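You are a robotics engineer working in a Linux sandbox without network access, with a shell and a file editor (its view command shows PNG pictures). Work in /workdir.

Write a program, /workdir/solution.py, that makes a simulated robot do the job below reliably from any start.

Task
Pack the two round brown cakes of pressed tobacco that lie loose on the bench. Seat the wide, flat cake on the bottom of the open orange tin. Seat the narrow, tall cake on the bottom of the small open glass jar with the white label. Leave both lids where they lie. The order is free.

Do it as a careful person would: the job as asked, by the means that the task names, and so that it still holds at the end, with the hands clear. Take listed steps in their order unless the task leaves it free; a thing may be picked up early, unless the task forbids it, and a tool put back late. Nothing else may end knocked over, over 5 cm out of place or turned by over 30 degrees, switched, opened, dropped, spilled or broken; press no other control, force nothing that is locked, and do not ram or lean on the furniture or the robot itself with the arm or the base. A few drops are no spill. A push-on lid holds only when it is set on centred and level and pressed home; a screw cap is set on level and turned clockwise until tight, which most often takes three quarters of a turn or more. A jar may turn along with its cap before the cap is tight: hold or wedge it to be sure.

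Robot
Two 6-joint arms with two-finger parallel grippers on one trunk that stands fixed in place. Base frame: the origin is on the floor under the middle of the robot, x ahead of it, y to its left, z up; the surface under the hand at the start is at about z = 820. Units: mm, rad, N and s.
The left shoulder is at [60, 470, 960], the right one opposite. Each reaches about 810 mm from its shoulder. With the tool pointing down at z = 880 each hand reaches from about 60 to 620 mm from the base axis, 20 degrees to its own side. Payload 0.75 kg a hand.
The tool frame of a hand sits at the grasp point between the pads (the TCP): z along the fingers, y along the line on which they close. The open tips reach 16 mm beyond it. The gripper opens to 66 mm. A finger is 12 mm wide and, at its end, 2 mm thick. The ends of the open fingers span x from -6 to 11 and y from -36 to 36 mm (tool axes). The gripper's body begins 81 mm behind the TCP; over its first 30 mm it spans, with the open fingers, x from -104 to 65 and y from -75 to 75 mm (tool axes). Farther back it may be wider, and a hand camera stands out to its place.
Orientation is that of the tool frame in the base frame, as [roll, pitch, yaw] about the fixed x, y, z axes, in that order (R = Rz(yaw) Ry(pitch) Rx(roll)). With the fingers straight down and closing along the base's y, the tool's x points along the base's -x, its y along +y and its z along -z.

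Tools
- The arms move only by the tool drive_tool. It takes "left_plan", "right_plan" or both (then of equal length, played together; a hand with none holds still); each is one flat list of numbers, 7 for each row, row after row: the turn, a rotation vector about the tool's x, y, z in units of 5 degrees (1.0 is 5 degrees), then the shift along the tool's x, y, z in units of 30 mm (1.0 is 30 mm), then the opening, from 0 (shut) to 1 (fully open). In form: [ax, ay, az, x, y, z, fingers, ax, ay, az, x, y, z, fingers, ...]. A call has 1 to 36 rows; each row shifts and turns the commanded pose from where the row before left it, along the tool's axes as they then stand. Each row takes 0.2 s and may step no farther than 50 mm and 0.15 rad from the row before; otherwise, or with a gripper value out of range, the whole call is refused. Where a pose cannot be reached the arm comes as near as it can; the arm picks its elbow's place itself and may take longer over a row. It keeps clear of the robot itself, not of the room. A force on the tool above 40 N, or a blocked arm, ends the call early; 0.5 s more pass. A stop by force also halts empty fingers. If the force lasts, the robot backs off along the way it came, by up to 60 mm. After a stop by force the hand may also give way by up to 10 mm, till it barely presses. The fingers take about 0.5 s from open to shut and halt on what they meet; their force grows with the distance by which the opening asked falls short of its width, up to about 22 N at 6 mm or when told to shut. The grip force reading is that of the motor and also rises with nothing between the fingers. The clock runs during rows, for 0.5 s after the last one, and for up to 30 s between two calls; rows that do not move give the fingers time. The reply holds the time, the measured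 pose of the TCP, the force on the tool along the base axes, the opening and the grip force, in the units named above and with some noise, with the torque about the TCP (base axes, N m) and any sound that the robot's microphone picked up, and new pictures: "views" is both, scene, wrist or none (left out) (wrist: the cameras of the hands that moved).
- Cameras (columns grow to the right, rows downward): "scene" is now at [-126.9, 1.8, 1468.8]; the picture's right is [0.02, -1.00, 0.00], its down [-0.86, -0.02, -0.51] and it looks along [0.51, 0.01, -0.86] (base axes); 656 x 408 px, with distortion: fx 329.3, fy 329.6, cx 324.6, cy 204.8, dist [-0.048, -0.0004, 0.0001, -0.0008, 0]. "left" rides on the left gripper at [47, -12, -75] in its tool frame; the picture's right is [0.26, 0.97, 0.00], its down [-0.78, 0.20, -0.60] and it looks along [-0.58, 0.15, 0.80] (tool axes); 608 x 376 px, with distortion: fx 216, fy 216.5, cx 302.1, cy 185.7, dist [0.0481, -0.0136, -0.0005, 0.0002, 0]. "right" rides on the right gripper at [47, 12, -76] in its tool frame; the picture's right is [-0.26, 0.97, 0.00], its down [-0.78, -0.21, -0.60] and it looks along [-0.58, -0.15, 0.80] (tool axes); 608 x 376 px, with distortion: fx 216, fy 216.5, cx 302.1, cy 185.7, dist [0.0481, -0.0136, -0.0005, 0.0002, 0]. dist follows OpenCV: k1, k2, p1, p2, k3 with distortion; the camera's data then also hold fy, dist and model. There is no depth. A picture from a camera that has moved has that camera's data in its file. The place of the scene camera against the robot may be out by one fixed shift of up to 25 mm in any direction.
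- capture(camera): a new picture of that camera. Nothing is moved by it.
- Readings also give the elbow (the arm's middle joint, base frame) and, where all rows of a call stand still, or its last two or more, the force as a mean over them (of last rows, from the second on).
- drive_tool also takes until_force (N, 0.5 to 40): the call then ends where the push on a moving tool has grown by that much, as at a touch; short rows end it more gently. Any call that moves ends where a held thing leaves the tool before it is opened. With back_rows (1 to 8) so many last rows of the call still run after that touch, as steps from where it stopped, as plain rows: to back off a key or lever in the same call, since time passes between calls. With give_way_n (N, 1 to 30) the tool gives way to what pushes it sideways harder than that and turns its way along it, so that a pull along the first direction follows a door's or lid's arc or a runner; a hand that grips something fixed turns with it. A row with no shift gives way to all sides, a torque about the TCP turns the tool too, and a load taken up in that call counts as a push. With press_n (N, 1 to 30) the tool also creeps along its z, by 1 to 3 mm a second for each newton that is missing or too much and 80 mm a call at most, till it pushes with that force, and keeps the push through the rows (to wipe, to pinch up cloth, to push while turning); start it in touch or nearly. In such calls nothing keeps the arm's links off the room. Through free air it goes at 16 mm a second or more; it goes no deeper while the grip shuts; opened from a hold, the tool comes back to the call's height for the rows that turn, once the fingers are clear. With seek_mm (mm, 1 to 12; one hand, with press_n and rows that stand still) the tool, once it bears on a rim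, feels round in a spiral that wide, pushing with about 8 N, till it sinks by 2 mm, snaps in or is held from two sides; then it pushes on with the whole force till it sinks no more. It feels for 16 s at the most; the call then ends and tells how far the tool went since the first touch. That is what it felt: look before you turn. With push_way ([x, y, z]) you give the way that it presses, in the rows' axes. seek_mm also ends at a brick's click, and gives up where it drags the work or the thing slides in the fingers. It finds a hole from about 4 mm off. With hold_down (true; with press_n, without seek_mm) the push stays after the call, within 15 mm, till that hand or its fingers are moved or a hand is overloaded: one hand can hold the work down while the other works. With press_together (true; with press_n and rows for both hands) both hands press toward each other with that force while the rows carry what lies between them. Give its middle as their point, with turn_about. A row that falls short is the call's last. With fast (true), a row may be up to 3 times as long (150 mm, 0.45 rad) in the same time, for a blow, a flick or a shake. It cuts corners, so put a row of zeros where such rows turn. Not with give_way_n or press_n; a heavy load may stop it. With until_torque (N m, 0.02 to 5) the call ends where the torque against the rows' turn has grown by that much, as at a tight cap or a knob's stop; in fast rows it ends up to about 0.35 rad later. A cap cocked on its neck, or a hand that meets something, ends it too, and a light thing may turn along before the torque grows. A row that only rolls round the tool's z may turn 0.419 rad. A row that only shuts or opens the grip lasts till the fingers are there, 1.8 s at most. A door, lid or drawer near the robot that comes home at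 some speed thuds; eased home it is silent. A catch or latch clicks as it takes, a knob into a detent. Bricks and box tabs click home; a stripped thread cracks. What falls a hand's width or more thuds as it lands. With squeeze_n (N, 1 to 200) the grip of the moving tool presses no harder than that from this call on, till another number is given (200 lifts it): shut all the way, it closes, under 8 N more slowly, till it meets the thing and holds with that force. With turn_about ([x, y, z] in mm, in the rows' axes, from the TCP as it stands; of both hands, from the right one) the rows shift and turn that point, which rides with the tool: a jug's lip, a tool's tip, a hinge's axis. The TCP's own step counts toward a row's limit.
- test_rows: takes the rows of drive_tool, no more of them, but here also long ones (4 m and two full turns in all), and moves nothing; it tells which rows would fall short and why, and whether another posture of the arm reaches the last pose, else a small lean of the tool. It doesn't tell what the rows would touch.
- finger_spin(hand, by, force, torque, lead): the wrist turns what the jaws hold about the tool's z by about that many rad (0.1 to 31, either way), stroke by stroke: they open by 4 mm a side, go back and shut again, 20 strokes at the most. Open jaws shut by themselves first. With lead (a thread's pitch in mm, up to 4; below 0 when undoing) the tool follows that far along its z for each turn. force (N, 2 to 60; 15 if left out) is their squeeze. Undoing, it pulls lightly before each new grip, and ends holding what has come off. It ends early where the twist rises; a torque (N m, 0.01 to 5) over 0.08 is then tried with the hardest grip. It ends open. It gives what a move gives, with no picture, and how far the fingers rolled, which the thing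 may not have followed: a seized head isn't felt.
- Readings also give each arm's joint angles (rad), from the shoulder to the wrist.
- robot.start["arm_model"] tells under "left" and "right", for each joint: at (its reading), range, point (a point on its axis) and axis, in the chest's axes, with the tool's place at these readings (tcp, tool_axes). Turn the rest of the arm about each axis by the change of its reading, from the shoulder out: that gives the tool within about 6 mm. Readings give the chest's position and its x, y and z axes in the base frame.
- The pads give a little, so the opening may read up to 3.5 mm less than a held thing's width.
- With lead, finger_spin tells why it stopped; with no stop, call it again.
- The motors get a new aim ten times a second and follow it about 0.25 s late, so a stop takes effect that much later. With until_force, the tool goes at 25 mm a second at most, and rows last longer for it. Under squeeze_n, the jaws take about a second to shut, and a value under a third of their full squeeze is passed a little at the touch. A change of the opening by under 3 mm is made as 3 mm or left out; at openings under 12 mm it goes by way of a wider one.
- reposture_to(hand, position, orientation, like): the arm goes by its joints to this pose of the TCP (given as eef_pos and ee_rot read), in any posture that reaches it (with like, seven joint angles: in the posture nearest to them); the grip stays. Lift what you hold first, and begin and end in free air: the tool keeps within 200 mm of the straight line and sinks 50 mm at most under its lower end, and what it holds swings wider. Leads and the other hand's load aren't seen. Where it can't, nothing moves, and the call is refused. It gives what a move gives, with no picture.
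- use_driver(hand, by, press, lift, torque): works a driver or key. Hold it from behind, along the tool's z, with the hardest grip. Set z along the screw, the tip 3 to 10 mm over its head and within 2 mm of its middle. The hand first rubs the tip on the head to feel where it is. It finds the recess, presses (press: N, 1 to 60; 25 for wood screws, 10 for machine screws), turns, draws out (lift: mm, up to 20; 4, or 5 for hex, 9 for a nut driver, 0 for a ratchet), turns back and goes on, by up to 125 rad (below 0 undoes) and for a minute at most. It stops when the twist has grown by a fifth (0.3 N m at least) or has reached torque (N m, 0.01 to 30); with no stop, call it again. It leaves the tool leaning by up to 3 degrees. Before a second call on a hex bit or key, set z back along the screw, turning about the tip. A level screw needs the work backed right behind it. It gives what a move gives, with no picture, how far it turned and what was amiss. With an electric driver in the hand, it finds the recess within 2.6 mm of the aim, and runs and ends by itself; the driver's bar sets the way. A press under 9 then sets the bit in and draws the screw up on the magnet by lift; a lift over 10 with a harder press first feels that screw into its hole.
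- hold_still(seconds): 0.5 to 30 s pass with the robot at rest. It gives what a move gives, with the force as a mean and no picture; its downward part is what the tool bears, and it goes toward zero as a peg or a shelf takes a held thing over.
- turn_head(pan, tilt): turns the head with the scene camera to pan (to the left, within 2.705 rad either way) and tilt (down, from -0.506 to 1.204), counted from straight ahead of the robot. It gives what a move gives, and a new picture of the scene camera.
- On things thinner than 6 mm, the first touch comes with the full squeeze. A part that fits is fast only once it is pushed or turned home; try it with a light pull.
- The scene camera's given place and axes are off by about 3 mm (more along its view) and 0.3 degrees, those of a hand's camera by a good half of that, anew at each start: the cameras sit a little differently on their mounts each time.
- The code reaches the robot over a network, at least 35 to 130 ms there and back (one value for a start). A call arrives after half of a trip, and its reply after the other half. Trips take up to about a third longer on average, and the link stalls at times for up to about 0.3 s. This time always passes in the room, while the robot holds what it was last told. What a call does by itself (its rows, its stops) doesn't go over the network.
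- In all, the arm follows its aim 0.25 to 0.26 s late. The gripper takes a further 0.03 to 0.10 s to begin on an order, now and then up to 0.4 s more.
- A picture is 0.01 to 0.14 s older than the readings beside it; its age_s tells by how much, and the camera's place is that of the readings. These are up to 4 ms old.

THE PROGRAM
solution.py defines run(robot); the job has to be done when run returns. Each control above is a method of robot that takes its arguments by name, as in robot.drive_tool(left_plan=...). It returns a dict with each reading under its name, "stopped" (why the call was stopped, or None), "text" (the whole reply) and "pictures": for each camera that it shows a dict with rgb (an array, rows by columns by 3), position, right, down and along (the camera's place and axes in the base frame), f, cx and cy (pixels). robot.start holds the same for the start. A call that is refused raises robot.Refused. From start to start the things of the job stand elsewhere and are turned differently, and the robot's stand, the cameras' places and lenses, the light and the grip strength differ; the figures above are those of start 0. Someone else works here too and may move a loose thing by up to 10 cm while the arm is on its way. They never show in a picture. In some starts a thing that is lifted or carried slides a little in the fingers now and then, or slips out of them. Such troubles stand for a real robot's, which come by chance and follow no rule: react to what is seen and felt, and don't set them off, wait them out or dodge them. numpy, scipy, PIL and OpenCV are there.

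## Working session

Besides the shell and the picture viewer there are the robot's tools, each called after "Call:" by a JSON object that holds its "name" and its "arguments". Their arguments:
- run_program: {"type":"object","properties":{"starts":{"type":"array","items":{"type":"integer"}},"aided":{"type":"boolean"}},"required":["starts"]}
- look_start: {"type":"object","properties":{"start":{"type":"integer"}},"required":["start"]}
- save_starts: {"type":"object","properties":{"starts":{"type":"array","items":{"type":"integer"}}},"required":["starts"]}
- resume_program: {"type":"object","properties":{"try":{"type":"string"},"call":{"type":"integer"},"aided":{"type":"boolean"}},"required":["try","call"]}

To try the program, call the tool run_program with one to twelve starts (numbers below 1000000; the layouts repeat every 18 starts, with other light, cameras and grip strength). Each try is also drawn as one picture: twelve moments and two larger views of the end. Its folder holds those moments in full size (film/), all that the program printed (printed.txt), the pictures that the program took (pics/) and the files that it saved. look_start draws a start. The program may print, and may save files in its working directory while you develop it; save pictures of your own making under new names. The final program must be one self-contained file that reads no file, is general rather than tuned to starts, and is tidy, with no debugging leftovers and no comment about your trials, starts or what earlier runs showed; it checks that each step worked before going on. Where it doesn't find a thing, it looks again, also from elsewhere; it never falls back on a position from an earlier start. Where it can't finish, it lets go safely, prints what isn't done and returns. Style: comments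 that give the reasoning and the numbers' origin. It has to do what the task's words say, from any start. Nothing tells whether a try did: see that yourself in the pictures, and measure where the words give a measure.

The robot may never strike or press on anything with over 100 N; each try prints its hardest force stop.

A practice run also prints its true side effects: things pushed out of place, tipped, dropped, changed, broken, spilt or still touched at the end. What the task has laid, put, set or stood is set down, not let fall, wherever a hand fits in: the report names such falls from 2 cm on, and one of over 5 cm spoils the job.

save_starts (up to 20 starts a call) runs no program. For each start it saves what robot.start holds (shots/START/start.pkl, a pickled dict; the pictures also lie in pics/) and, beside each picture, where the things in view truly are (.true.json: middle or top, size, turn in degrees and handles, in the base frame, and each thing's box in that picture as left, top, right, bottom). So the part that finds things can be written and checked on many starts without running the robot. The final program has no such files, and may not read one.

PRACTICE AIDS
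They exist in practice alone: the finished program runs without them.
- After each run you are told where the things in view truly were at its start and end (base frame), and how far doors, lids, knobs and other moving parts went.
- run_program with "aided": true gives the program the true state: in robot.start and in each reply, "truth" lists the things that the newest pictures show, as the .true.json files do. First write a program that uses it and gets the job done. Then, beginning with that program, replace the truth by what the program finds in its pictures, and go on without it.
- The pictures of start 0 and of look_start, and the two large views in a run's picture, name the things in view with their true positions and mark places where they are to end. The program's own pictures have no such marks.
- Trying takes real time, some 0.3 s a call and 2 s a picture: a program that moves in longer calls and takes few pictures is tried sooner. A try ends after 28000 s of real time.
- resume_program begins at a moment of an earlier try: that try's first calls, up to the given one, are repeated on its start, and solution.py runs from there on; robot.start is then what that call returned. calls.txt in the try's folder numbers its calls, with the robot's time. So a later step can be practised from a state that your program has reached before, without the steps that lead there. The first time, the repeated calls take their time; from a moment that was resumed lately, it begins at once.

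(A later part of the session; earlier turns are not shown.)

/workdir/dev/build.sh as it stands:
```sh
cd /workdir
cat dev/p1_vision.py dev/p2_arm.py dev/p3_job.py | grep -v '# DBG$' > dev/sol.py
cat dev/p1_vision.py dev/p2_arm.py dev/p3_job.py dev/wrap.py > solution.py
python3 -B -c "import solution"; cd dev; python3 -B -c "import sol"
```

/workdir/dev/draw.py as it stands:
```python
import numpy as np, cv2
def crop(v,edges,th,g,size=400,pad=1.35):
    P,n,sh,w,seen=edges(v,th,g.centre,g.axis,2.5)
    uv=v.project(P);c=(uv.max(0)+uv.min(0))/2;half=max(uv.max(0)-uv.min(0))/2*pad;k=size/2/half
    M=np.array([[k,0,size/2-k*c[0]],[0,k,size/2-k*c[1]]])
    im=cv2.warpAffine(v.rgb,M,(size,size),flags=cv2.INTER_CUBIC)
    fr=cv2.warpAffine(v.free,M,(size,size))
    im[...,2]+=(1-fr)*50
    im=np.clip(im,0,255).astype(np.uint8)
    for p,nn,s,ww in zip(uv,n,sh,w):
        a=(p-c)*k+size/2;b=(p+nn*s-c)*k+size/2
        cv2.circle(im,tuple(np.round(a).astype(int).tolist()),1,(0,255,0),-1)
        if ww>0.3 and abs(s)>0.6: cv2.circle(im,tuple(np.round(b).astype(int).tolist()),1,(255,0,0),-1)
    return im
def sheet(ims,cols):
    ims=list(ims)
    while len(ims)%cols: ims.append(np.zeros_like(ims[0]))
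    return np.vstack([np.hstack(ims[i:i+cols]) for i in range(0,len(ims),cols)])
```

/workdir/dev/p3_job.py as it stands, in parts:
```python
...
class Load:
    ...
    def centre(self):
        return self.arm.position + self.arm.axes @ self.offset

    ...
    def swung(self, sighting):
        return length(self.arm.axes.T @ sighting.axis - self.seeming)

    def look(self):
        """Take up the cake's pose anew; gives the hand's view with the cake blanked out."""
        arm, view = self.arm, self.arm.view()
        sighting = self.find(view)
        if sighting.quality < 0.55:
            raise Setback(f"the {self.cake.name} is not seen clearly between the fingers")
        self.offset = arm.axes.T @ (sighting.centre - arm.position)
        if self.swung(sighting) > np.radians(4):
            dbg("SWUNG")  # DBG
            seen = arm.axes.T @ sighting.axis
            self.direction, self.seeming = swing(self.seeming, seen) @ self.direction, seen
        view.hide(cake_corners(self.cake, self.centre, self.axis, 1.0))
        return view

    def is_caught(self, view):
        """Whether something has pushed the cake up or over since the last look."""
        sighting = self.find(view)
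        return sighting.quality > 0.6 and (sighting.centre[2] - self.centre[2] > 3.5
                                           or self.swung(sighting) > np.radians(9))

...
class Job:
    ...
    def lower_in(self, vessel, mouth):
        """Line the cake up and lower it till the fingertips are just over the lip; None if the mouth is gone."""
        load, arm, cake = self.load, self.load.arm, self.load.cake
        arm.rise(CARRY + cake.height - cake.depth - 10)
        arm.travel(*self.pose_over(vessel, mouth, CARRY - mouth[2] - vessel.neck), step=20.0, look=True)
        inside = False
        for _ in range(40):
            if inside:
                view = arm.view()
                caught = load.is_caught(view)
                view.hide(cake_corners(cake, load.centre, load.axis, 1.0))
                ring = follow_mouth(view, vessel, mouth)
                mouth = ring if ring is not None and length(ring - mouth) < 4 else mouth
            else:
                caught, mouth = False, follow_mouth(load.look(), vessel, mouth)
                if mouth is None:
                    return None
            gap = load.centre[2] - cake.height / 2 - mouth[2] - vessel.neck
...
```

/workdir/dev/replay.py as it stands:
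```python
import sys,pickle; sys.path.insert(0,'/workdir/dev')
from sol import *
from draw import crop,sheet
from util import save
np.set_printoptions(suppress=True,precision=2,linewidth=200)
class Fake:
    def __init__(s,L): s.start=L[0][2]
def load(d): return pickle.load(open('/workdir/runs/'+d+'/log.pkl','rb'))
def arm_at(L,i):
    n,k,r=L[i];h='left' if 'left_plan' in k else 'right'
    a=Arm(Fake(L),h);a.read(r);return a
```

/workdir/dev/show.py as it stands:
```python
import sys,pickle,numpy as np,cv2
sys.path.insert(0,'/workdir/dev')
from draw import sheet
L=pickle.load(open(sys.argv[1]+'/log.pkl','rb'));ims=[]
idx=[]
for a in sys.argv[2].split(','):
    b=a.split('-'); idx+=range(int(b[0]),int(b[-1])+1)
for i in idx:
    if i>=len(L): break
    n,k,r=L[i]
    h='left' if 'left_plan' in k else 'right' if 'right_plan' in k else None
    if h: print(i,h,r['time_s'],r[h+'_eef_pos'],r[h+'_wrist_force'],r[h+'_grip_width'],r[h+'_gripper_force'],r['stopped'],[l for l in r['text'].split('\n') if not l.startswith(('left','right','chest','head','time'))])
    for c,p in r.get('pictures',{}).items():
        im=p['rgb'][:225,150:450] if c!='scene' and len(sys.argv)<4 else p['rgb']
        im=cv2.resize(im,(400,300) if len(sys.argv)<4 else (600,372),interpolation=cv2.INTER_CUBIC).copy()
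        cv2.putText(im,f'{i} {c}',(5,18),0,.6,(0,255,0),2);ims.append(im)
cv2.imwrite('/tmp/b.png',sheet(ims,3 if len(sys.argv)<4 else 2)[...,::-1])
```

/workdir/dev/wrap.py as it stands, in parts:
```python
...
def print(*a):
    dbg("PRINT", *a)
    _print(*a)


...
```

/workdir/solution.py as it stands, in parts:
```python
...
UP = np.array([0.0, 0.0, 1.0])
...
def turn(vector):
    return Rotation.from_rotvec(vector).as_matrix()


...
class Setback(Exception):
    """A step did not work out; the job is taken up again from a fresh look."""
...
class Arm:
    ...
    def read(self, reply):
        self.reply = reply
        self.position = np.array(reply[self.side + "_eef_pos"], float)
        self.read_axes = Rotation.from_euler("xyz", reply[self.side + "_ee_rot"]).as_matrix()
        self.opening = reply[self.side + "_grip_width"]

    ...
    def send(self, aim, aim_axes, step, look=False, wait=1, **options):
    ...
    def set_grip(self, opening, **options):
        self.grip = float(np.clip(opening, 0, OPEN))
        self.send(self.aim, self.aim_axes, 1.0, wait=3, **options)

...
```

```bash
cd /workdir; for s in 103 104 105 106 107 116; do echo == $s; grep -E "grasp|over|SWUNG|BACK|released|peer|PRINT" runs/013_start$s/notes.txt | grep -v hover | cut -c1-170; done
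```

```text
== 103
  4 grasp 25 lean 9.00 spin -0.00
 14 SWUNG
 14 over  24.65 40.81 [-0.15  2.73] -0.68 False tilt [-4.44 -2.27] TRUE miss [-1.  5.] gap 25.0 tilt 2
 15 over  13.16 29.90 [-0.79  0.07] -1.68 False tilt [-0.03  0.23] TRUE miss [0. 1.] gap 16.0 tilt 4
 16 over  4.39 21.00 [1.15 0.52] -2.14 False tilt [-0.16  0.04] TRUE miss [1. 2.] gap 7.0 tilt 4
 17 over in -4.74 11.87 [0.16 1.08] -2.73 False tilt [-0.16  0.03] TRUE miss [0. 2.] gap -2.0 tilt 4
 18 over in -9.12 7.48 [0.77 0.39] -4.61 False tilt [ 0.17 -0.2 ] TRUE miss [1. 1.] gap -7.0 tilt 4
 19 over in -15.29 1.32 [-1.14  1.21] -5.98 False tilt [ 0.17 -0.2 ] TRUE miss [-1.  2.] gap -13.0 tilt 4
 20 over in -15.51 1.09 [0.12 0.29] -4.79 True tilt [-0.23 -0.07] TRUE miss [0. 1.] gap -15.0 tilt 4
 20 BACK OUT
 21 over  26.21 42.88 [-0.56 -3.81] 8.81 False tilt [0.58 1.12] TRUE miss [-1. -2.] gap 27.0 tilt 5
 22 over  16.62 33.33 [0.33 0.64] 6.53 False tilt [-0.07  0.17] TRUE miss [0. 2.] gap 18.0 tilt 4
 23 over  -2.28 17.38 [-0.63  1.85] 7.91 False tilt [-0.02 -0.07] TRUE miss [0. 3.] gap 0.0 tilt 4
 24 over in -6.83 12.85 [ 0.85 -0.26] 9.49 False tilt [0.11 0.12] TRUE miss [1. 0.] gap -4.0 tilt 4
 25 over in -12.99 6.68 [-0.24  0.15] 8.04 False tilt [0.04 0.03] TRUE miss [0. 1.] gap -10.0 tilt 4
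 26 over in -18.70 0.95 [-0.99  0.1 ] 8.77 False tilt [-0.08 -0.16] TRUE miss [-1.  1.] gap -18.0 tilt 4
 27 released 64.60
 29 peer 110.00 0.83 [-2.83 -4.99  1.58] TRUE miss [-3. -7.] gap -79.0 tilt 0
 33 grasp 25 lean 0.00 spin -0.00
 41 PRINT left arm stopped: stopped in row 8 (left hand): the held thing left the tool; the commanded pose is now the measured one
 45 grasp 25 lean 0.00 spin -0.00
 53 over  26.24 54.40 [-3.69  0.04] -0.05 False tilt [0.16 0.  ] TRUE miss [-4.  0.] gap 26.5 tilt 0
 54 over  17.57 45.61 [ 1.68 -0.99] -3.58 False tilt [-0.52  0.62] TRUE miss [ 2. -2.] gap 18.5 tilt 1
 55 over  14.16 42.68 [1.15 0.42] -2.52 False tilt [-0.01 -0.17] TRUE miss [1. 0.] gap 14.5 tilt 0
 56 over  3.78 32.32 [0.23 0.05] -3.17 False tilt [ 0.24 -0.24] TRUE miss [0. 0.] gap 5.5 tilt 0
 57 over in -4.38 24.17 [-0.68  0.23] -3.63 False tilt [ 0.08 -0.25] TRUE miss [-1.  0.] gap -3.5 tilt 0
 58 over in -17.36 11.15 [ 0.37 -2.1 ] -5.22 False tilt [-0.05  0.36] TRUE miss [ 0. -2.] gap -15.5 tilt 0
 59 over in -23.57 4.96 [-0.1  -0.43] -5.18 False tilt [-0.12  0.12] TRUE miss [ 0. -1.] gap -21.5 tilt 0
 60 over in -28.84 -0.31 [0.83 1.74] -4.45 False tilt [-0.08 -0.09] TRUE miss [1. 1.] gap -27.5 tilt 0
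 61 released 43.80
 63 peer 60.00 0.97 [ 7.26  4.2  -2.21] TRUE miss [8. 3.] gap -84.5 tilt 0
== 104
  4 grasp 25 lean 6.00 spin -0.00
 14 over  33.51 42.80 [ 6.64 -8.89] -3.71 False tilt [-0.03 -0.18] TRUE miss [  4. -11.] gap 36.0 tilt 1
 15 over  18.90 29.32 [-1.19  0.74] -7.42 False tilt [ 0.01 -0.27] TRUE miss [-3.  0.] gap 21.0 tilt 1
 16 over  4.32 14.86 [0.52 1.81] -9.64 False tilt [-0.21 -0.5 ] TRUE miss [0. 1.] gap 8.0 tilt 1
 17 over in -6.87 3.70 [-0.05 -2.13] -7.87 False tilt [-0.33  0.17] TRUE miss [ 0. -2.] gap -3.0 tilt 1
 18 over in -13.76 -3.14 [-1.26 -2.76] -4.68 False tilt [0.04 0.75] TRUE miss [-1. -3.] gap -9.0 tilt 0
 19 released 64.50
 21 peer 110.00 0.99 [-6.17 -6.01  1.55] TRUE miss [-3. -4.] gap -79.0 tilt 0
 25 grasp 25 lean 0.00 spin -0.00
 27 PRINT the tall cake is no longer where it was
 31 grasp 25 lean 0.00 spin 0.00
 40 over  28.69 56.31 [-0.39  1.63] -3.36 False tilt [-0.05 -0.05] TRUE miss [0. 2.] gap 30.5 tilt 1
 41 over  16.58 44.25 [ 2.44 -0.46] -4.75 False tilt [-0.36  0.18] TRUE miss [ 2. -1.] gap 18.5 tilt 1
 42 over  14.32 41.87 [ 0.05 -0.77] -4.88 False tilt [0.04 0.25] TRUE miss [ 0. -1.] gap 15.5 tilt 1
 43 over  5.54 33.02 [-0.7  -0.33] -6.70 False tilt [-0.13  0.02] TRUE miss [-1.  0.] gap 6.5 tilt 1
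 44 over in -5.48 22.00 [0.5  1.05] -7.35 False tilt [-0.15  0.02] TRUE miss [0. 1.] gap -3.5 tilt 1
 45 over in -19.78 7.70 [ 1.63 -0.08] -6.76 False tilt [-0.04  0.08] TRUE miss [1. 0.] gap -17.5 tilt 1
 46 over in -26.26 1.23 [0.46 0.29] -7.26 False tilt [-0.04  0.08] TRUE miss [0. 0.] gap -24.5 tilt 1
 47 over in -28.85 -1.34 [-0.58 -0.15] -5.89 False tilt [ 0.18 -0.21] TRUE miss [-1.  0.] gap -27.5 tilt 0
 48 released 44.00
 50 peer 0.00 0.96 [-0.25 -0.38  0.11] TRUE miss [-1.  0.] gap -84.5 tilt 0
== 105
  4 grasp 20 lean 11.73 spin 0.00
  6 PRINT the flat cake is no longer where it was
 10 grasp 20 lean 11.73 spin 0.00
 21 over  35.51 43.00 [-1.48 -7.18] -4.26 False tilt [ 0.42 -0.08] TRUE miss [-1. -7.] gap 36.0 tilt 1
 22 over  16.20 23.65 [1.08 1.62] -6.38 False tilt [-0.24 -0.72] TRUE miss [1. 1.] gap 18.0 tilt 2
 23 over  3.59 10.97 [-0.68  0.56] -5.96 False tilt [-0.38  0.08] TRUE miss [-1.  1.] gap 5.0 tilt 2
 24 over in -5.79 1.63 [0.08 1.  ] -5.74 False tilt [0.06 0.12] TRUE miss [0. 1.] gap -4.0 tilt 1
 25 over in -9.51 -2.08 [-0.26 -0.53] -3.87 False tilt [0.08 0.28] TRUE miss [0. 0.] gap -7.0 tilt 1
 26 released 65.10
 28 peer 110.00 0.71 [-7.08 -5.4  -0.78] TRUE miss [-8. -5.] gap -79.0 tilt 0
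 32 grasp 24 lean 12.00 spin 15.00
 49 over  22.07 51.44 [1.34 3.99] -3.57 False tilt [-0.31 -0.13] TRUE miss [1. 3.] gap 22.5 tilt 1
 50 over  15.14 44.67 [-0.4  -0.27] -3.34 False tilt [ 0.04 -0.22] TRUE miss [-1. -1.] gap 15.5 tilt 1
 51 over  8.27 37.61 [ 2.16 -2.09] -7.88 False tilt [-0.17  0.91] TRUE miss [ 2. -3.] gap 9.5 tilt 1
 52 over  5.34 34.79 [-0.04 -0.78] -7.95 False tilt [-0.01  0.11] TRUE miss [ 0. -1.] gap 6.5 tilt 1
 53 over in -5.38 24.08 [-1.74  0.91] -6.99 False tilt [ 0.07 -0.06] TRUE miss [-2.  0.] gap -5.5 tilt 1
 54 over in -19.82 9.63 [1.58 1.35] -6.99 False tilt [-0.12  0.01] TRUE miss [2. 1.] gap -19.5 tilt 1
 55 over in -25.52 3.92 [0.69 2.07] -6.62 False tilt [-0.17  0.05] TRUE miss [1. 1.] gap -24.5 tilt 1
 56 over in -29.00 0.49 [-1.88  1.44] -5.13 True tilt [ 0.29 -0.25] TRUE miss [0. 0.] gap -29.5 tilt 1
 56 BACK OUT
 57 over  19.32 48.82 [-2.08  0.81] 14.97 False tilt [ 1.54 -1.95] TRUE miss [-2.  0.] gap 19.5 tilt 2
 58 over  13.31 42.77 [1.33 0.14] 17.22 False tilt [ 0.43 -0.43] TRUE miss [1. 0.] gap 13.5 tilt 1
 59 over  10.69 40.12 [ 0.03 -0.9 ] 17.20 False tilt [-0.16  0.13] TRUE miss [ 0. -1.] gap 10.5 tilt 1
 60 over  4.18 33.69 [0.7  0.19] 16.32 False tilt [-0.27  0.19] TRUE miss [0. 0.] gap 4.5 tilt 1
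 61 over in 1.58 31.06 [ 0.46 -0.18] 9.85 False tilt [-0.32  0.44] TRUE miss [ 0. -1.] gap 2.5 tilt 1
 62 over in -3.70 25.75 [ 0.71 -0.85] 1.67 False tilt [-0.59  0.67] TRUE miss [ 1. -1.] gap -3.5 tilt 1
 63 over in -7.96 21.48 [-0.28 -1.08] -8.30 False tilt [-0.49  0.9 ] TRUE miss [ 0. -2.] gap -7.5 tilt 1
 64 over in -22.70 6.85 [0.89 0.93] -7.36 False tilt [ 0.01 -0.11] TRUE miss [1. 0.] gap -21.5 tilt 1
 65 over in -28.91 0.63 [ 0.32 -0.47] -8.51 False tilt [-0.09 -0.04] TRUE miss [ 1. -1.] gap -28.5 tilt 1
 66 released 43.90
 68 peer 110.00 0.96 [ 0.42 -1.01 -0.18] TRUE miss [ 1. -1.] gap -84.5 tilt 0
== 106
  4 grasp 24 lean 21.00 spin -15.00
 13 over  32.87 41.47 [-0.9 -8. ] -3.29 False tilt [-0.13  0.02] TRUE miss [-2. -7.] gap 34.0 tilt 2
 14 over  14.56 23.41 [-2.23  0.75] -3.56 False tilt [0.01 0.14] TRUE miss [-3.  1.] gap 16.0 tilt 2
 15 over  9.87 18.79 [1.69 2.82] -10.32 False tilt [-0.5  -0.57] TRUE miss [1. 3.] gap 12.0 tilt 2
 16 over  5.26 14.13 [0.17 0.57] -8.28 False tilt [-0.06 -0.18] TRUE miss [0. 1.] gap 7.0 tilt 2
 17 over in -3.55 5.33 [-0.13  0.39] -10.03 False tilt [ 0.   -0.08] TRUE miss [0. 0.] gap -1.0 tilt 2
 18 over in -8.87 0.01 [-0.49 -0.73] -9.56 False tilt [ 0.03 -0.04] TRUE miss [-1. -1.] gap -7.0 tilt 2
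 19 released 64.40
 22 peer 160.00 0.60 [-4.61 -3.58  2.2 ] TRUE miss [-1. -5.] gap -79.0 tilt 0
 27 grasp 25 lean 0.00 spin 0.00
 35 over  22.03 54.51 [-1.2   0.08] -0.53 False tilt [-0.08 -0.39] TRUE miss [-1.  0.] gap 23.5 tilt 1
 36 over  19.22 51.62 [ 2.93 -1.46] -5.35 False tilt [-0.39  0.38] TRUE miss [ 3. -2.] gap 20.5 tilt 1
 37 over  15.65 48.04 [0.55 0.23] -4.18 False tilt [-0.16  0.16] TRUE miss [1. 0.] gap 16.5 tilt 1
 38 over  4.57 37.07 [-0.15  0.16] -5.85 False tilt [ 0.08 -0.08] TRUE miss [0. 0.] gap 6.5 tilt 1
 39 over in -5.93 26.57 [ 0.51 -1.21] -5.32 False tilt [ 0.08 -0.07] TRUE miss [ 0. -1.] gap -3.5 tilt 1
 40 over in -19.67 12.82 [0.15 0.51] -5.91 False tilt [-0.08 -0.09] TRUE miss [0. 0.] gap -17.5 tilt 1
 41 over in -27.34 5.14 [0.26 0.09] -5.43 False tilt [0.03 0.21] TRUE miss [0. 0.] gap -25.5 tilt 1
 42 over in -32.65 -0.17 [-0.5   0.77] -4.78 False tilt [ 0.28 -0.02] TRUE miss [0. 1.] gap -31.5 tilt 0
 43 released 44.00
 45 peer 0.00 0.96 [-4.88  0.84 -1.23] TRUE miss [-5.  1.] gap -84.5 tilt 0
== 107
  4 grasp 25 lean 3.00 spin -0.00
  6 PRINT the flat cake is no longer where it was
 10 grasp 25 lean 3.00 spin -0.00
 19 over  30.43 40.05 [-8.5  -7.59] -1.64 False tilt [-0.03 -0.15] TRUE miss [-11. -10.] gap 34.0 tilt 1
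 20 over  16.40 26.52 [-0.76 -1.75] -2.57 False tilt [0.29 0.21] TRUE miss [-2. -3.] gap 20.0 tilt 1
 21 over  8.61 18.45 [2.99 2.83] -7.68 False tilt [-0.63 -0.77] TRUE miss [2. 2.] gap 13.0 tilt 2
 22 over  3.71 13.47 [0.05 0.12] -5.78 False tilt [-0.21 -0.22] TRUE miss [-1. -1.] gap 8.0 tilt 1
 23 over in -2.90 6.94 [-1.03 -1.2 ] -7.89 False tilt [0.17 0.29] TRUE miss [-2. -2.] gap 1.0 tilt 1
 24 over in -9.82 0.01 [-0.19  0.25] -7.82 False tilt [0.1  0.19] TRUE miss [0. 0.] gap -6.0 tilt 1
 25 released 64.40
 27 peer 110.00 1.00 [-1.29 -0.37 -1.74] TRUE miss [1. 3.] gap -79.0 tilt 0
 31 grasp 25 lean 0.00 spin -0.00
 39 PRINT left arm stopped: stopped in row 7 (left hand): the held thing left the tool; the commanded pose is now the measured one
 44 grasp 23 lean 0.00 spin -30.00
 53 over  11.60 43.06 [-0.3  -1.18] 5.50 False tilt [ 0.6  -0.24] TRUE miss [ 0. -1.] gap 16.5 tilt 0
 54 over  6.05 37.50 [-0.11  0.99] 5.84 False tilt [0.26 0.01] TRUE miss [0. 1.] gap 8.5 tilt 0
 55 over in 0.23 31.65 [0.94 0.13] 0.50 False tilt [-0.44  0.45] TRUE miss [1. 0.] gap 2.5 tilt 1
 56 over in -7.16 24.23 [ 0.33 -1.7 ] -5.94 False tilt [-0.99  0.58] TRUE miss [ 0. -2.] gap -4.5 tilt 1
 57 over in -21.76 9.70 [-0.28 -0.5 ] -5.50 False tilt [-0.12 -0.05] TRUE miss [0. 0.] gap -19.5 tilt 0
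 58 over in -25.94 5.52 [0.47 0.06] -5.80 False tilt [ 0.02 -0.23] TRUE miss [0. 0.] gap -23.5 tilt 0
 59 over in -31.02 0.45 [-0.17  0.62] -6.41 False tilt [0.09 0.07] TRUE miss [0. 1.] gap -28.5 tilt 0
 60 released 43.90
 62 peer 0.00 1.00 [-0.33  0.47 -2.44] TRUE miss [0. 0.] gap -84.5 tilt 0
== 116
  4 grasp 25 lean 6.00 spin -0.00
 13 over  43.09 52.67 [-1.77 -7.04] -1.17 False tilt [-0.06  0.31] TRUE miss [-4. -8.] gap 30.0 tilt 1
 14 over  10.38 19.67 [0.55 1.17] -7.36 False tilt [-0.59 -0.43] TRUE miss [1. 1.] gap 12.0 tilt 1
 15 over  2.50 11.55 [-0.78  1.2 ] -5.86 False tilt [ 0.09 -0.07] TRUE miss [-1.  1.] gap 4.0 tilt 1
 16 over in -5.32 3.74 [ 0.22 -1.15] -5.26 False tilt [0.16 0.03] TRUE miss [ 0. -1.] gap -4.0 tilt 1
 17 over in -8.56 0.49 [0.35 0.08] -5.69 False tilt [-0.01 -0.01] TRUE miss [0. 0.] gap -8.0 tilt 1
 18 released 64.20
 20 peer 110.00 1.00 [0.38 0.27 1.56] TRUE miss [0. 0.] gap -79.0 tilt 0
 24 grasp 25 lean 0.00 spin 0.00
 33 over  23.77 52.21 [-4.58 -0.4 ] -0.50 False tilt [0.22 0.19] TRUE miss [-6.  0.] gap 27.5 tilt 0
 34 over  16.11 44.56 [ 1.   -1.53] -2.37 False tilt [-0.02  0.45] TRUE miss [ 0. -1.] gap 20.5 tilt 1
 35 over  17.10 45.60 [ 2.01 -0.9 ] -4.98 False tilt [-0.22  0.17] TRUE miss [1. 0.] gap 20.5 tilt 1
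 36 over  11.23 39.70 [-0.44  0.16] -2.58 False tilt [ 0.04 -0.04] TRUE miss [-2.  1.] gap 14.5 tilt 0
 37 over  6.97 35.42 [-0.27 -0.19] -5.41 False tilt [-0.08  0.08] TRUE miss [-1.  0.] gap 10.5 tilt 1
 38 over in -4.88 23.56 [ 0.15 -0.72] -6.38 False tilt [-0.16  0.17] TRUE miss [-1.  0.] gap -0.5 tilt 1
 39 over in -17.96 10.48 [-0.41 -0.13] -6.49 False tilt [-0.16  0.17] TRUE miss [-1.  0.] gap -14.5 tilt 1
 40 over in -24.03 4.40 [-0.53  0.  ] -5.86 False tilt [ 0.24 -0.33] TRUE miss [-1.  0.] gap -20.5 tilt 0
 41 over in -27.56 0.89 [ 0.02 -0.68] -6.66 False tilt [-0.03 -0.12] TRUE miss [-1.  0.] gap -24.5 tilt 0
 42 released 44.10
 44 peer 0.00 0.85 [ 0.62 -2.23 -1.95] TRUE miss [ 1. -2.] gap -84.5 tilt 0
```

```bash
cd /workdir; grep -E "^ ?(12|13|14|15|19|20|21) held" runs/013_start103/notes.txt; grep -E "^ ?(5[3-7]) held" runs/013_start105/notes.txt; cd dev; cat > t15.py <<'E'
from replay import *
L=load(sys.argv[1]);a,b=map(int,sys.argv[2].split('-'))
for i in range(a,b+1):
    n,k,r=L[i]
    if n!='drive_tool': continue
    h='left' if 'left_plan' in k else 'right'
    T={(round(t["size"][0]), round(t["size"][2])): t for t in r.get("truth", []) if "centre" in t and "size" in t}
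    print(i,r['time_s'],r[h+'_eef_pos'],r[h+'_wrist_force'],r[h+'_grip_width'],[(T[k]['centre'],T[k]['tilt']) for k in ([(38,45),(66,88)] if h=='left' else [(60,24),(92,83)]) if k in T],[l for l in r['text'].split('\n') if not l.startswith(('left','right','chest','head','time'))])
E
python3 t15.py 013_start106 38-45;python3 t15.py 013_start103 57-63; python3 t15.py 013_start105 54-57; cd ..; python3 dev/show.py runs/013_start105 54-56 >/dev/null; cp /tmp/b.png /tmp/c.png;  python3 dev/show.py runs/013_start106 41,42,45 >/dev/null; python3 -c "
import cv2,numpy as np
cv2.imwrite('/tmp/b.png',np.vstack([cv2.imread('/tmp/c.png'),cv2.imread('/tmp/b.png')]))"
```

```text
 12 held [ 2.89  0.06 17.6 ] [ 2.34 -1.55] 0.94 57.50
 12 held [ 2.89  0.06 17.68] [0.22 0.  ] 0.92 57.50
 13 held [ 2.75  0.25 17.61] [0.97 0.5 ] 0.93 57.50
 14 held [ 3.18  0.23 22.48] [4.18 2.76] 0.90 56.80
 15 held [ 3.68  0.7  22.63] [2.73 2.75] 0.82 56.80
 19 held [ 3.08  0.51 19.75] [-3.83 -3.13] 0.65 56.80
 20 held [ 2.99  0.59 17.48] [-8.49 -1.05] 0.68 56.80
 21 held [ 3.29  0.33 22.49] [0.29 0.32] 0.89 56.80
 53 held [ 3.33 -0.3  25.7 ] [-0.17 -0.17] 0.96 37.00
 54 held [ 3.54 -0.37 25.33] [ 0.87 -0.51] 0.90 37.00
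 55 held [ 3.63 -0.34 25.21] [ 1.03 -0.49] 0.73 37.00
 56 held [ 3.95  1.37 20.4 ] [ 22.54 -10.19] 0.69 37.00
 57 held [ 3.63 -0.25 25.28] [0.77 0.17] 0.99 37.00
38 64.3 [304.1, 236.7, 965.4] [3.0, 0.1, 5.9] 36.8 [([305.0, 238.0, 937.0], 1), ([305.0, 238.0, 864.0], 0)] []
39 65.5 [304.9, 235.7, 955.3] [0.6, -0.4, 6.0] 36.8 [([305.0, 237.0, 927.0], 1), ([305.0, 238.0, 864.0], 0)] []
40 66.8 [305.0, 237.5, 941.9] [0.2, -1.0, 5.8] 36.8 [([305.0, 238.0, 913.0], 1), ([305.0, 238.0, 864.0], 0)] []
41 67.9 [305.0, 237.3, 933.6] [0.1, -2.3, 5.1] 36.8 [([305.0, 238.0, 905.0], 1), ([305.0, 238.0, 864.0], 0)] []
42 69.0 [304.8, 237.9, 927.8] [1.0, 0.3, 5.9] 36.8 [([305.0, 239.0, 899.0], 0), ([305.0, 238.0, 864.0], 0)] []
43 70.7 [305.1, 237.7, 926.3] [1.9, -2.1, 4.6] 44.0 [([306.0, 239.0, 846.0], 0), ([311.0, 238.0, 864.0], 0)] []
44 71.9 [302.4, 240.1, 953.7] [1.2, -0.4, -8.8] 44.0 [([306.0, 239.0, 846.0], 0), ([311.0, 238.0, 864.0], 0)] []
45 73.1 [325.0, 231.9, 988.4] [-11.9, 9.1, -4.4] 66.0 [([306.0, 239.0, 846.0], 0), ([311.0, 238.0, 864.0], 0)] []
57 93.8 [418.1, 134.5, 951.2] [4.5, -3.8, 6.1] 36.8 [([418.0, 140.0, 927.0], 0), ([419.0, 140.0, 864.0], 0)] []
58 95.1 [418.9, 132.7, 938.8] [3.3, -4.0, 6.9] 36.8 [([419.0, 138.0, 915.0], 0), ([419.0, 140.0, 864.0], 0)] []
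59 96.1 [418.6, 134.5, 932.6] [2.7, -3.9, 6.2] 36.8 [([419.0, 139.0, 909.0], 0), ([419.0, 140.0, 864.0], 0)] []
60 97.1 [419.8, 136.4, 926.9] [-0.4, 0.5, 5.8] 36.8 [([420.0, 141.0, 903.0], 0), ([419.0, 140.0, 864.0], 0)] []
61 98.7 [419.6, 136.7, 925.3] [4.5, -3.6, 5.7] 43.8 [([433.0, 146.0, 846.0], 0), ([425.0, 143.0, 864.0], 0)] []
62 100.1 [417.7, 138.2, 947.9] [-4.5, 3.7, -9.3] 43.8 [([433.0, 146.0, 846.0], 0), ([425.0, 143.0, 864.0], 0)] []
63 102.6 [432.6, 153.6, 986.5] [-6.5, 3.9, 0.2] 65.8 [([433.0, 146.0, 846.0], 0), ([425.0, 143.0, 864.0], 0)] []
54 85.9 [400.1, 37.1, 940.9] [2.5, -3.8, 5.3] 37.0 [([406.0, 38.0, 911.0], 1), ([404.0, 37.0, 864.0], 0)] []
55 86.9 [399.2, 37.0, 935.9] [1.9, -1.1, 5.9] 37.0 [([405.0, 38.0, 906.0], 1), ([404.0, 37.0, 864.0], 0)] []
56 88.2 [398.1, 36.2, 930.5] [-5.8, 8.8, 0.8] 37.0 [([404.0, 37.0, 901.0], 1), ([404.0, 37.0, 864.0], 0)] []
57 90.0 [396.3, 35.9, 979.4] [-3.1, 5.4, -8.9] 37.0 [([402.0, 37.0, 950.0], 2), ([404.0, 37.0, 864.0], 0)] []
```

View /tmp/b.png

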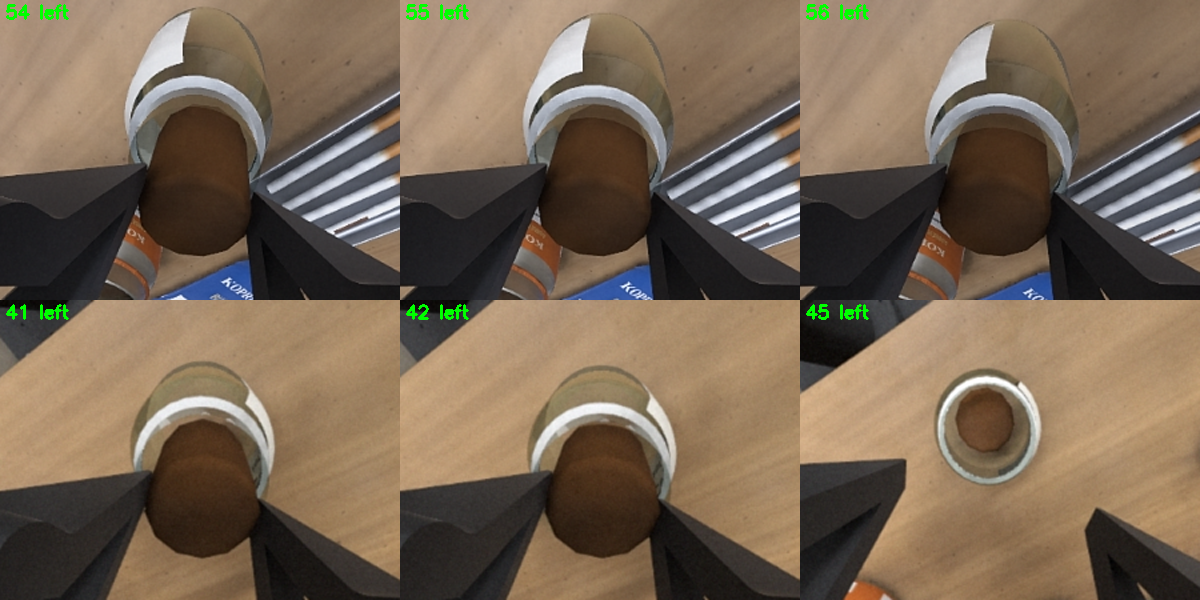

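```bash
cd /workdir/dev; python3 - <<'E'
s=open('p3_job.py').read()
def rep(a,b):
    global s
    assert s.count(a)==1,(s.count(a),a)
    s=s.replace(a,b)
rep("if self.swung(sighting) > np.radians(4):","if self.swung(sighting) > np.radians(7):")
rep('''        return sighting.quality > 0.6 and (sighting.centre[2] - self.centre[2] > 3.5
                                           or self.swung(sighting) > np.radians(9))''','''        return sighting.quality > 0.75 and (sighting.centre[2] - self.centre[2] > 3.5
                                            or self.swung(sighting) > np.radians(9))''')
rep("        inside = False\n","        inside, gap = False, 0.0\n")
rep("caught = load.is_caught(view)","caught = gap > -8 and load.is_caught(view)")
open('p3_job.py','w').write(s)
E
cat > mischief.py <<'E'


_put_in = Job.put_in
_done = set()


def _tip_out(self, vessel, guess):
    load, arm = self.load, self.load.arm
    if load.cake in _done or load.cake.name[:4] not in WHICH:
        return _put_in(self, vessel, guess)
    _done.add(load.cake)
    rng = np.random.default_rng(int(abs(arm.position[0] * 10)))
    a = rng.uniform(0, 2 * np.pi)
    R = turn(np.array([np.cos(a), np.sin(a), 0]) * np.radians(ANGLE))
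    c = load.centre
    arm.send(c + R @ (arm.aim - c) - UP * 20, R @ arm.aim_axes, 20.0)
    arm.set_grip(66)
    self.load = None
    raise Setback("test: tipped out")


Job.put_in = _tip_out
E
cat > mbuild.sh <<'E'
sh /workdir/dev/build.sh; cat /workdir/dev/mischief.py >> /workdir/solution.py; echo "WHICH='$1'; ANGLE=$2" >> /workdir/solution.py
E
sh mbuild.sh tall 40
```

```text
(no output)
```

Call:
{"name": "run_program", "arguments": {"starts": [108,109,110,111], "aided": true}}

```text
start 108: the program ran to its end; ended at 162 s after 99 calls; force stops 0; side effects: none; picture: runs/014_start108/film.png
truly, at the start (base frame, mm): pressed tobacco cake middle [345.0, -285.0, 832.0], turned 77.0 degrees; tin open top [386.0, -156.0, 824.0], turned 45.0 degrees; pressed tobacco cake middle [249.0, 201.0, 842.0], turned -89.0 degrees; jar top [366.0, 165.0, 824.0], turned 41.0 degrees; tobacco tin middle [386.0, -156.0, 861.0], turned 45.0 degrees; sample jar middle [366.0, 165.0, 864.0], turned 41.0 degrees; second flip-top pack lid middle [490.0, 200.0, 915.0], turned to -0.0 degrees (shut 0.0, open 130.0); cigarette middle [450.0, 80.0, 828.0], turned -89.0 degrees; flip-top pack middle [490.0, 200.0, 860.0], turned -98.0 degrees; cigarette middle [473.0, 80.0, 828.0], turned -88.0 degrees; cigarette tray middle [485.0, 80.0, 829.0], turned -90.0 degrees; flip-top pack lid middle [510.0, 283.0, 904.0], turned to 115.0 degrees (shut 0.0, open 130.0); cigarette middle [496.0, 80.0, 828.0], turned -91.0 degrees; flip-top pack middle [480.0, 280.0, 860.0], turned -85.0 degrees; torn cigarette middle [519.0, 80.0, 828.0], turned -87.0 degrees; lid middle [350.0, 330.0, 827.0], turned -90.0 degrees
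truly, at the end (base frame, mm): pressed tobacco cake middle [394.0, -152.0, 836.0], turned 85.0 degrees; pressed tobacco cake middle [364.0, 164.0, 846.0], turned -114.0 degrees; jar top [366.0, 165.0, 824.0], turned 41.0 degrees; lid middle [350.0, 330.0, 827.0], turned -90.0 degrees; second flip-top pack lid middle [490.0, 200.0, 915.0], turned to -0.0 degrees (shut 0.0, open 130.0); flip-top pack lid middle [510.0, 283.0, 904.0], turned to 115.0 degrees (shut 0.0, open 130.0); sample jar middle [366.0, 165.0, 864.0], turned 41.0 degrees; flip-top pack middle [480.0, 280.0, 860.0], turned -85.0 degrees; tobacco tin middle [387.0, -156.0, 861.0], turned 45.0 degrees; flip-top pack middle [490.0, 200.0, 860.0], turned -98.0 degrees; cigarette pack middle [485.0, 380.0, 831.0], turned -87.0 degrees; cigarette pack middle [485.0, 465.0, 831.0], turned -94.0 degrees; lid middle [550.0, -280.0, 827.0], turned -90.0 degrees; cigarette middle [450.0, 80.0, 828.0], turned -89.0 degrees; cigarette middle [473.0, 80.0, 828.0], turned -88.0 degrees; cigarette tray middle [485.0, 80.0, 829.0], turned -90.0 degrees
truly, parts that move: second flip-top pack lid turns from 0 (shut) to 130 (open) degrees: -0 at the start, -0 to -0 on the way, -0 at the end; flip-top pack lid turns from 0 (shut) to 130 (open) degrees: 115 at the start, 115 to 115 on the way, 115 at the end; stationery drawer slides from 0 (shut) to 348 (open) mm: 0 at the start, 0 to 0 on the way, 0 at the end; bench scale tare button slides from 0 (shut) to 2 (open) mm: -0 at the start, -0 to -0 on the way, -0 at the end; pouch sealer timer dial turns from 0 (shut) to 120 (open) degrees: 0 at the start, 0 to 0 on the way, 0 at the end; pouch drawer slides from 0 (shut) to 348 (open) mm: 0 at the start, 0 to 0 on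 the way, 0 at the end; film wrapper power switch turns from 0 (shut) to 90 (open) degrees: 0 at the start, 0 to 0 on the way, 0 at the end
right arm stopped: stopped in row 8 (right hand): the held thing left the tool; the commanded pose is now the measured one
left arm stopped: stopped in row 6 (left hand): the held thing left the tool; the commanded pose is now the measured one
test: tipped out
left arm stopped: stopped in row 6 (left hand): the held thing left the tool; the commanded pose is now the measured one

start 109: the program ran to its end; ended at 112 s after 64 calls; force stops 0; side effects: none; picture: runs/014_start109/film.png
truly, at the start (base frame, mm): pressed tobacco cake middle [363.0, -272.0, 832.0], turned -113.0 degrees; pressed tobacco cake middle [405.0, 218.0, 842.0], turned -116.0 degrees; jar top [299.0, 172.0, 824.0], turned 71.0 degrees; tobacco tin middle [439.0, -150.0, 861.0], turned 13.0 degrees; sample jar middle [299.0, 172.0, 864.0], turned 71.0 degrees; second flip-top pack lid middle [485.0, 200.0, 915.0], turned to -0.0 degrees (shut 0.0, open 130.0); tobacco pouch middle [554.0, -100.0, 826.0]; cigarette middle [445.0, 80.0, 828.0], turned -89.0 degrees; cigarette middle [468.0, 80.0, 828.0], turned -88.0 degrees; cigarette tray middle [480.0, 80.0, 829.0], turned -90.0 degrees; cigarette middle [491.0, 80.0, 828.0], turned -91.0 degrees; lid middle [550.0, -280.0, 827.0], turned -90.0 degrees; flip-top pack middle [485.0, 200.0, 860.0], turned -98.0 degrees; torn cigarette middle [514.0, 80.0, 828.0], turned -87.0 degrees; pouch sealer timer dial middle [618.0, -150.0, 845.0], turned to 0.0 degrees (shut 0.0, open 120.0); lid middle [345.0, 330.0, 827.0], turned -90.0 degrees
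truly, at the end (base frame, mm): pressed tobacco cake middle [439.0, -149.0, 836.0], turned -97.0 degrees; tin open top [439.0, -150.0, 824.0], turned 13.0 degrees; pressed tobacco cake middle [299.0, 179.0, 846.0], turned 163.0 degrees; jar top [299.0, 175.0, 824.0], turned 71.0 degrees; sample jar middle [299.0, 175.0, 864.0], turned 71.0 degrees; lid middle [345.0, 330.0, 827.0], turned -90.0 degrees; second flip-top pack lid middle [485.0, 200.0, 915.0], turned to -0.0 degrees (shut 0.0, open 130.0); flip-top pack lid middle [505.0, 283.0, 904.0], turned to 115.0 degrees (shut 0.0, open 130.0); flip-top pack middle [475.0, 280.0, 860.0], turned -85.0 degrees; flip-top pack middle [485.0, 200.0, 860.0], turned -98.0 degrees; tobacco tin middle [439.0, -150.0, 861.0], turned 13.0 degrees; cigarette pack middle [480.0, 380.0, 831.0], turned -87.0 degrees; cigarette pack middle [480.0, 465.0, 831.0], turned -94.0 degrees; lid middle [550.0, -280.0, 827.0], turned -90.0 degrees; cigarette middle [445.0, 80.0, 828.0], turned -89.0 degrees; cigarette middle [468.0, 80.0, 828.0], turned -88.0 degrees
truly, parts that move: second flip-top pack lid turns from 0 (shut) to 130 (open) degrees: -0 at the start, -0 to -0 on the way, -0 at the end; pouch sealer timer dial turns from 0 (shut) to 120 (open) degrees: 0 at the start, 0 to 0 on the way, 0 at the end; flip-top pack lid turns from 0 (shut) to 130 (open) degrees: 115 at the start, 115 to 115 on the way, 115 at the end; stationery drawer slides from 0 (shut) to 348 (open) mm: 0 at the start, 0 to 0 on the way, 0 at the end; bench scale tare button slides from 0 (shut) to 2 (open) mm: -0 at the start, -0 to -0 on the way, -0 at the end; pouch drawer slides from 0 (shut) to 348 (open) mm: 0 at the start, 0 to 0 on the way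, 0 at the end
the flat cake is no longer where it was
test: tipped out

start 110: the program ran to its end; ended at 207 s after 117 calls; force stops 0; side effects: none; picture: runs/014_start110/film.png
truly, at the start (base frame, mm): pressed tobacco cake middle [351.0, -346.0, 832.0], turned -55.0 degrees; tin open top [290.0, -110.0, 824.0], turned 57.0 degrees; pressed tobacco cake middle [258.0, 170.0, 842.0], turned 14.0 degrees; jar top [358.0, 20.0, 824.0], turned -156.0 degrees; sample jar middle [358.0, 20.0, 864.0], turned -156.0 degrees; second flip-top pack lid middle [512.0, 150.0, 915.0], turned to -0.0 degrees (shut 0.0, open 130.0); tobacco tin middle [290.0, -110.0, 861.0], turned 57.0 degrees; cigarette middle [472.0, 30.0, 828.0], turned -89.0 degrees; flip-top pack middle [512.0, 150.0, 860.0], turned -98.0 degrees; cigarette middle [495.0, 30.0, 828.0], turned -88.0 degrees; lid middle [372.0, 280.0, 827.0], turned -90.0 degrees; cigarette tray middle [507.0, 30.0, 829.0], turned -90.0 degrees; flip-top pack lid middle [532.0, 233.0, 904.0], turned to 115.0 degrees (shut 0.0, open 130.0); cigarette middle [518.0, 30.0, 828.0], turned -91.0 degrees; flip-top pack middle [502.0, 230.0, 860.0], turned -85.0 degrees; torn cigarette middle [541.0, 30.0, 828.0], turned -87.0 degrees
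truly, at the end (base frame, mm): pressed tobacco cake middle [284.0, -108.0, 836.0], turned -20.0 degrees; pressed tobacco cake middle [356.0, 21.0, 846.0], turned -107.0 degrees; jar top [358.0, 20.0, 824.0], turned -156.0 degrees; lid middle [372.0, 280.0, 827.0], turned -90.0 degrees; flip-top pack lid middle [532.0, 233.0, 904.0], turned to 115.0 degrees (shut 0.0, open 130.0); tobacco tin middle [290.0, -110.0, 861.0], turned 57.0 degrees; second flip-top pack lid middle [512.0, 150.0, 915.0], turned to -0.0 degrees (shut 0.0, open 130.0); flip-top pack middle [502.0, 230.0, 860.0], turned -85.0 degrees; cigarette pack middle [507.0, 330.0, 831.0], turned -87.0 degrees; flip-top pack middle [512.0, 150.0, 860.0], turned -98.0 degrees; cigarette pack middle [507.0, 415.0, 831.0], turned -94.0 degrees; lid middle [550.0, -330.0, 827.0], turned -90.0 degrees; sample jar middle [358.0, 20.0, 864.0], turned -156.0 degrees; cigarette pack middle [507.0, 500.0, 831.0], turned -93.0 degrees; tobacco pouch middle [554.0, -150.0, 826.0]; stationery drawer middle [417.0, -348.0, 702.0], slid to 0.0 (shut 0.0, open 348.0)
truly, parts that move: second flip-top pack lid turns from 0 (shut) to 130 (open) degrees: -0 at the start, -0 to -0 on the way, -0 at the end; flip-top pack lid turns from 0 (shut) to 130 (open) degrees: 115 at the start, 115 to 115 on the way, 115 at the end; stationery drawer slides from 0 (shut) to 348 (open) mm: 0 at the start, 0 to 0 on the way, 0 at the end; pouch sealer timer dial turns from 0 (shut) to 120 (open) degrees: 0 at the start, 0 to 0 on the way, 0 at the end; bench scale tare button slides from 0 (shut) to 2 (open) mm: -0 at the start, -0 to -0 on the way, -0 at the end; pouch drawer slides from 0 (shut) to 348 (open) mm: 0 at the start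, 0 to 0 on the way, 0 at the end; blanks drawer slides from 0 (shut) to 348 (open) mm: 0 at the start, 0 to 0 on the way, 0 at the end
left arm stopped: stopped in row 5 (left hand): the held thing left the tool; the commanded pose is now the measured one
left arm stopped: stopped in row 8 (left hand): the held thing left the tool; the commanded pose is now the measured one
test: tipped out
left arm stopped: stopped in row 6 (left hand): the held thing left the tool; the commanded pose is now the measured one

start 111: the program ran to its end; ended at 185 s after 108 calls; force stops 0; side effects: none; picture: runs/014_start111/film.png
truly, at the start (base frame, mm): pressed tobacco cake middle [279.0, -196.0, 832.0], turned 8.0 degrees; tin open top [264.0, -19.0, 824.0], turned -2.0 degrees; pressed tobacco cake middle [273.0, 162.0, 842.0], turned -140.0 degrees; jar top [355.0, 187.0, 824.0], turned 4.0 degrees; second flip-top pack lid middle [472.0, 200.0, 915.0], turned to -0.0 degrees (shut 0.0, open 130.0); sample jar middle [355.0, 187.0, 864.0], turned 4.0 degrees; flip-top pack lid middle [492.0, 283.0, 904.0], turned to 115.0 degrees (shut 0.0, open 130.0); tobacco tin middle [264.0, -19.0, 861.0], turned -2.0 degrees; flip-top pack middle [462.0, 280.0, 860.0], turned -85.0 degrees; flip-top pack middle [472.0, 200.0, 860.0], turned -98.0 degrees; lid middle [332.0, 330.0, 827.0], turned -90.0 degrees; cigarette middle [432.0, 80.0, 828.0], turned -89.0 degrees; cigarette pack middle [467.0, 380.0, 831.0], turned -87.0 degrees; cigarette middle [455.0, 80.0, 828.0], turned -88.0 degrees; cigarette tray middle [467.0, 80.0, 829.0], turned -90.0 degrees; cigarette middle [478.0, 80.0, 828.0], turned -91.0 degrees
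truly, at the end (base frame, mm): pressed tobacco cake middle [260.0, -20.0, 836.0], turned 110.0 degrees; tin open top [265.0, -19.0, 824.0], turned -2.0 degrees; pressed tobacco cake middle [355.0, 187.0, 846.0], turned 166.0 degrees; jar top [355.0, 187.0, 824.0], turned 4.0 degrees; second flip-top pack lid middle [472.0, 200.0, 915.0], turned to -0.0 degrees (shut 0.0, open 130.0); sample jar middle [355.0, 187.0, 864.0], turned 4.0 degrees; lid middle [332.0, 330.0, 827.0], turned -90.0 degrees; flip-top pack lid middle [492.0, 283.0, 904.0], turned to 115.0 degrees (shut 0.0, open 130.0); flip-top pack middle [462.0, 280.0, 860.0], turned -85.0 degrees; flip-top pack middle [472.0, 200.0, 860.0], turned -98.0 degrees; cigarette pack middle [467.0, 380.0, 831.0], turned -87.0 degrees; cigarette pack middle [467.0, 465.0, 831.0], turned -94.0 degrees; lid middle [550.0, -280.0, 827.0], turned -90.0 degrees; cigarette middle [432.0, 80.0, 828.0], turned -89.0 degrees; tobacco tin middle [265.0, -19.0, 861.0], turned -2.0 degrees; cigarette middle [455.0, 80.0, 828.0], turned -88.0 degrees
truly, parts that move: second flip-top pack lid turns from 0 (shut) to 130 (open) degrees: -0 at the start, -0 to -0 on the way, -0 at the end; flip-top pack lid turns from 0 (shut) to 130 (open) degrees: 115 at the start, 115 to 115 on the way, 115 at the end; stationery drawer slides from 0 (shut) to 348 (open) mm: 0 at the start, 0 to 0 on the way, 0 at the end; pouch drawer slides from 0 (shut) to 348 (open) mm: 0 at the start, 0 to 0 on the way, 0 at the end
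the tin is no longer where it was
the tin is no longer where it was
the tin is no longer where it was
the tin was not found under the flat cake
left arm stopped: stopped in row 6 (left hand): the held thing left the tool; the commanded pose is now the measured one
test: tipped out
```

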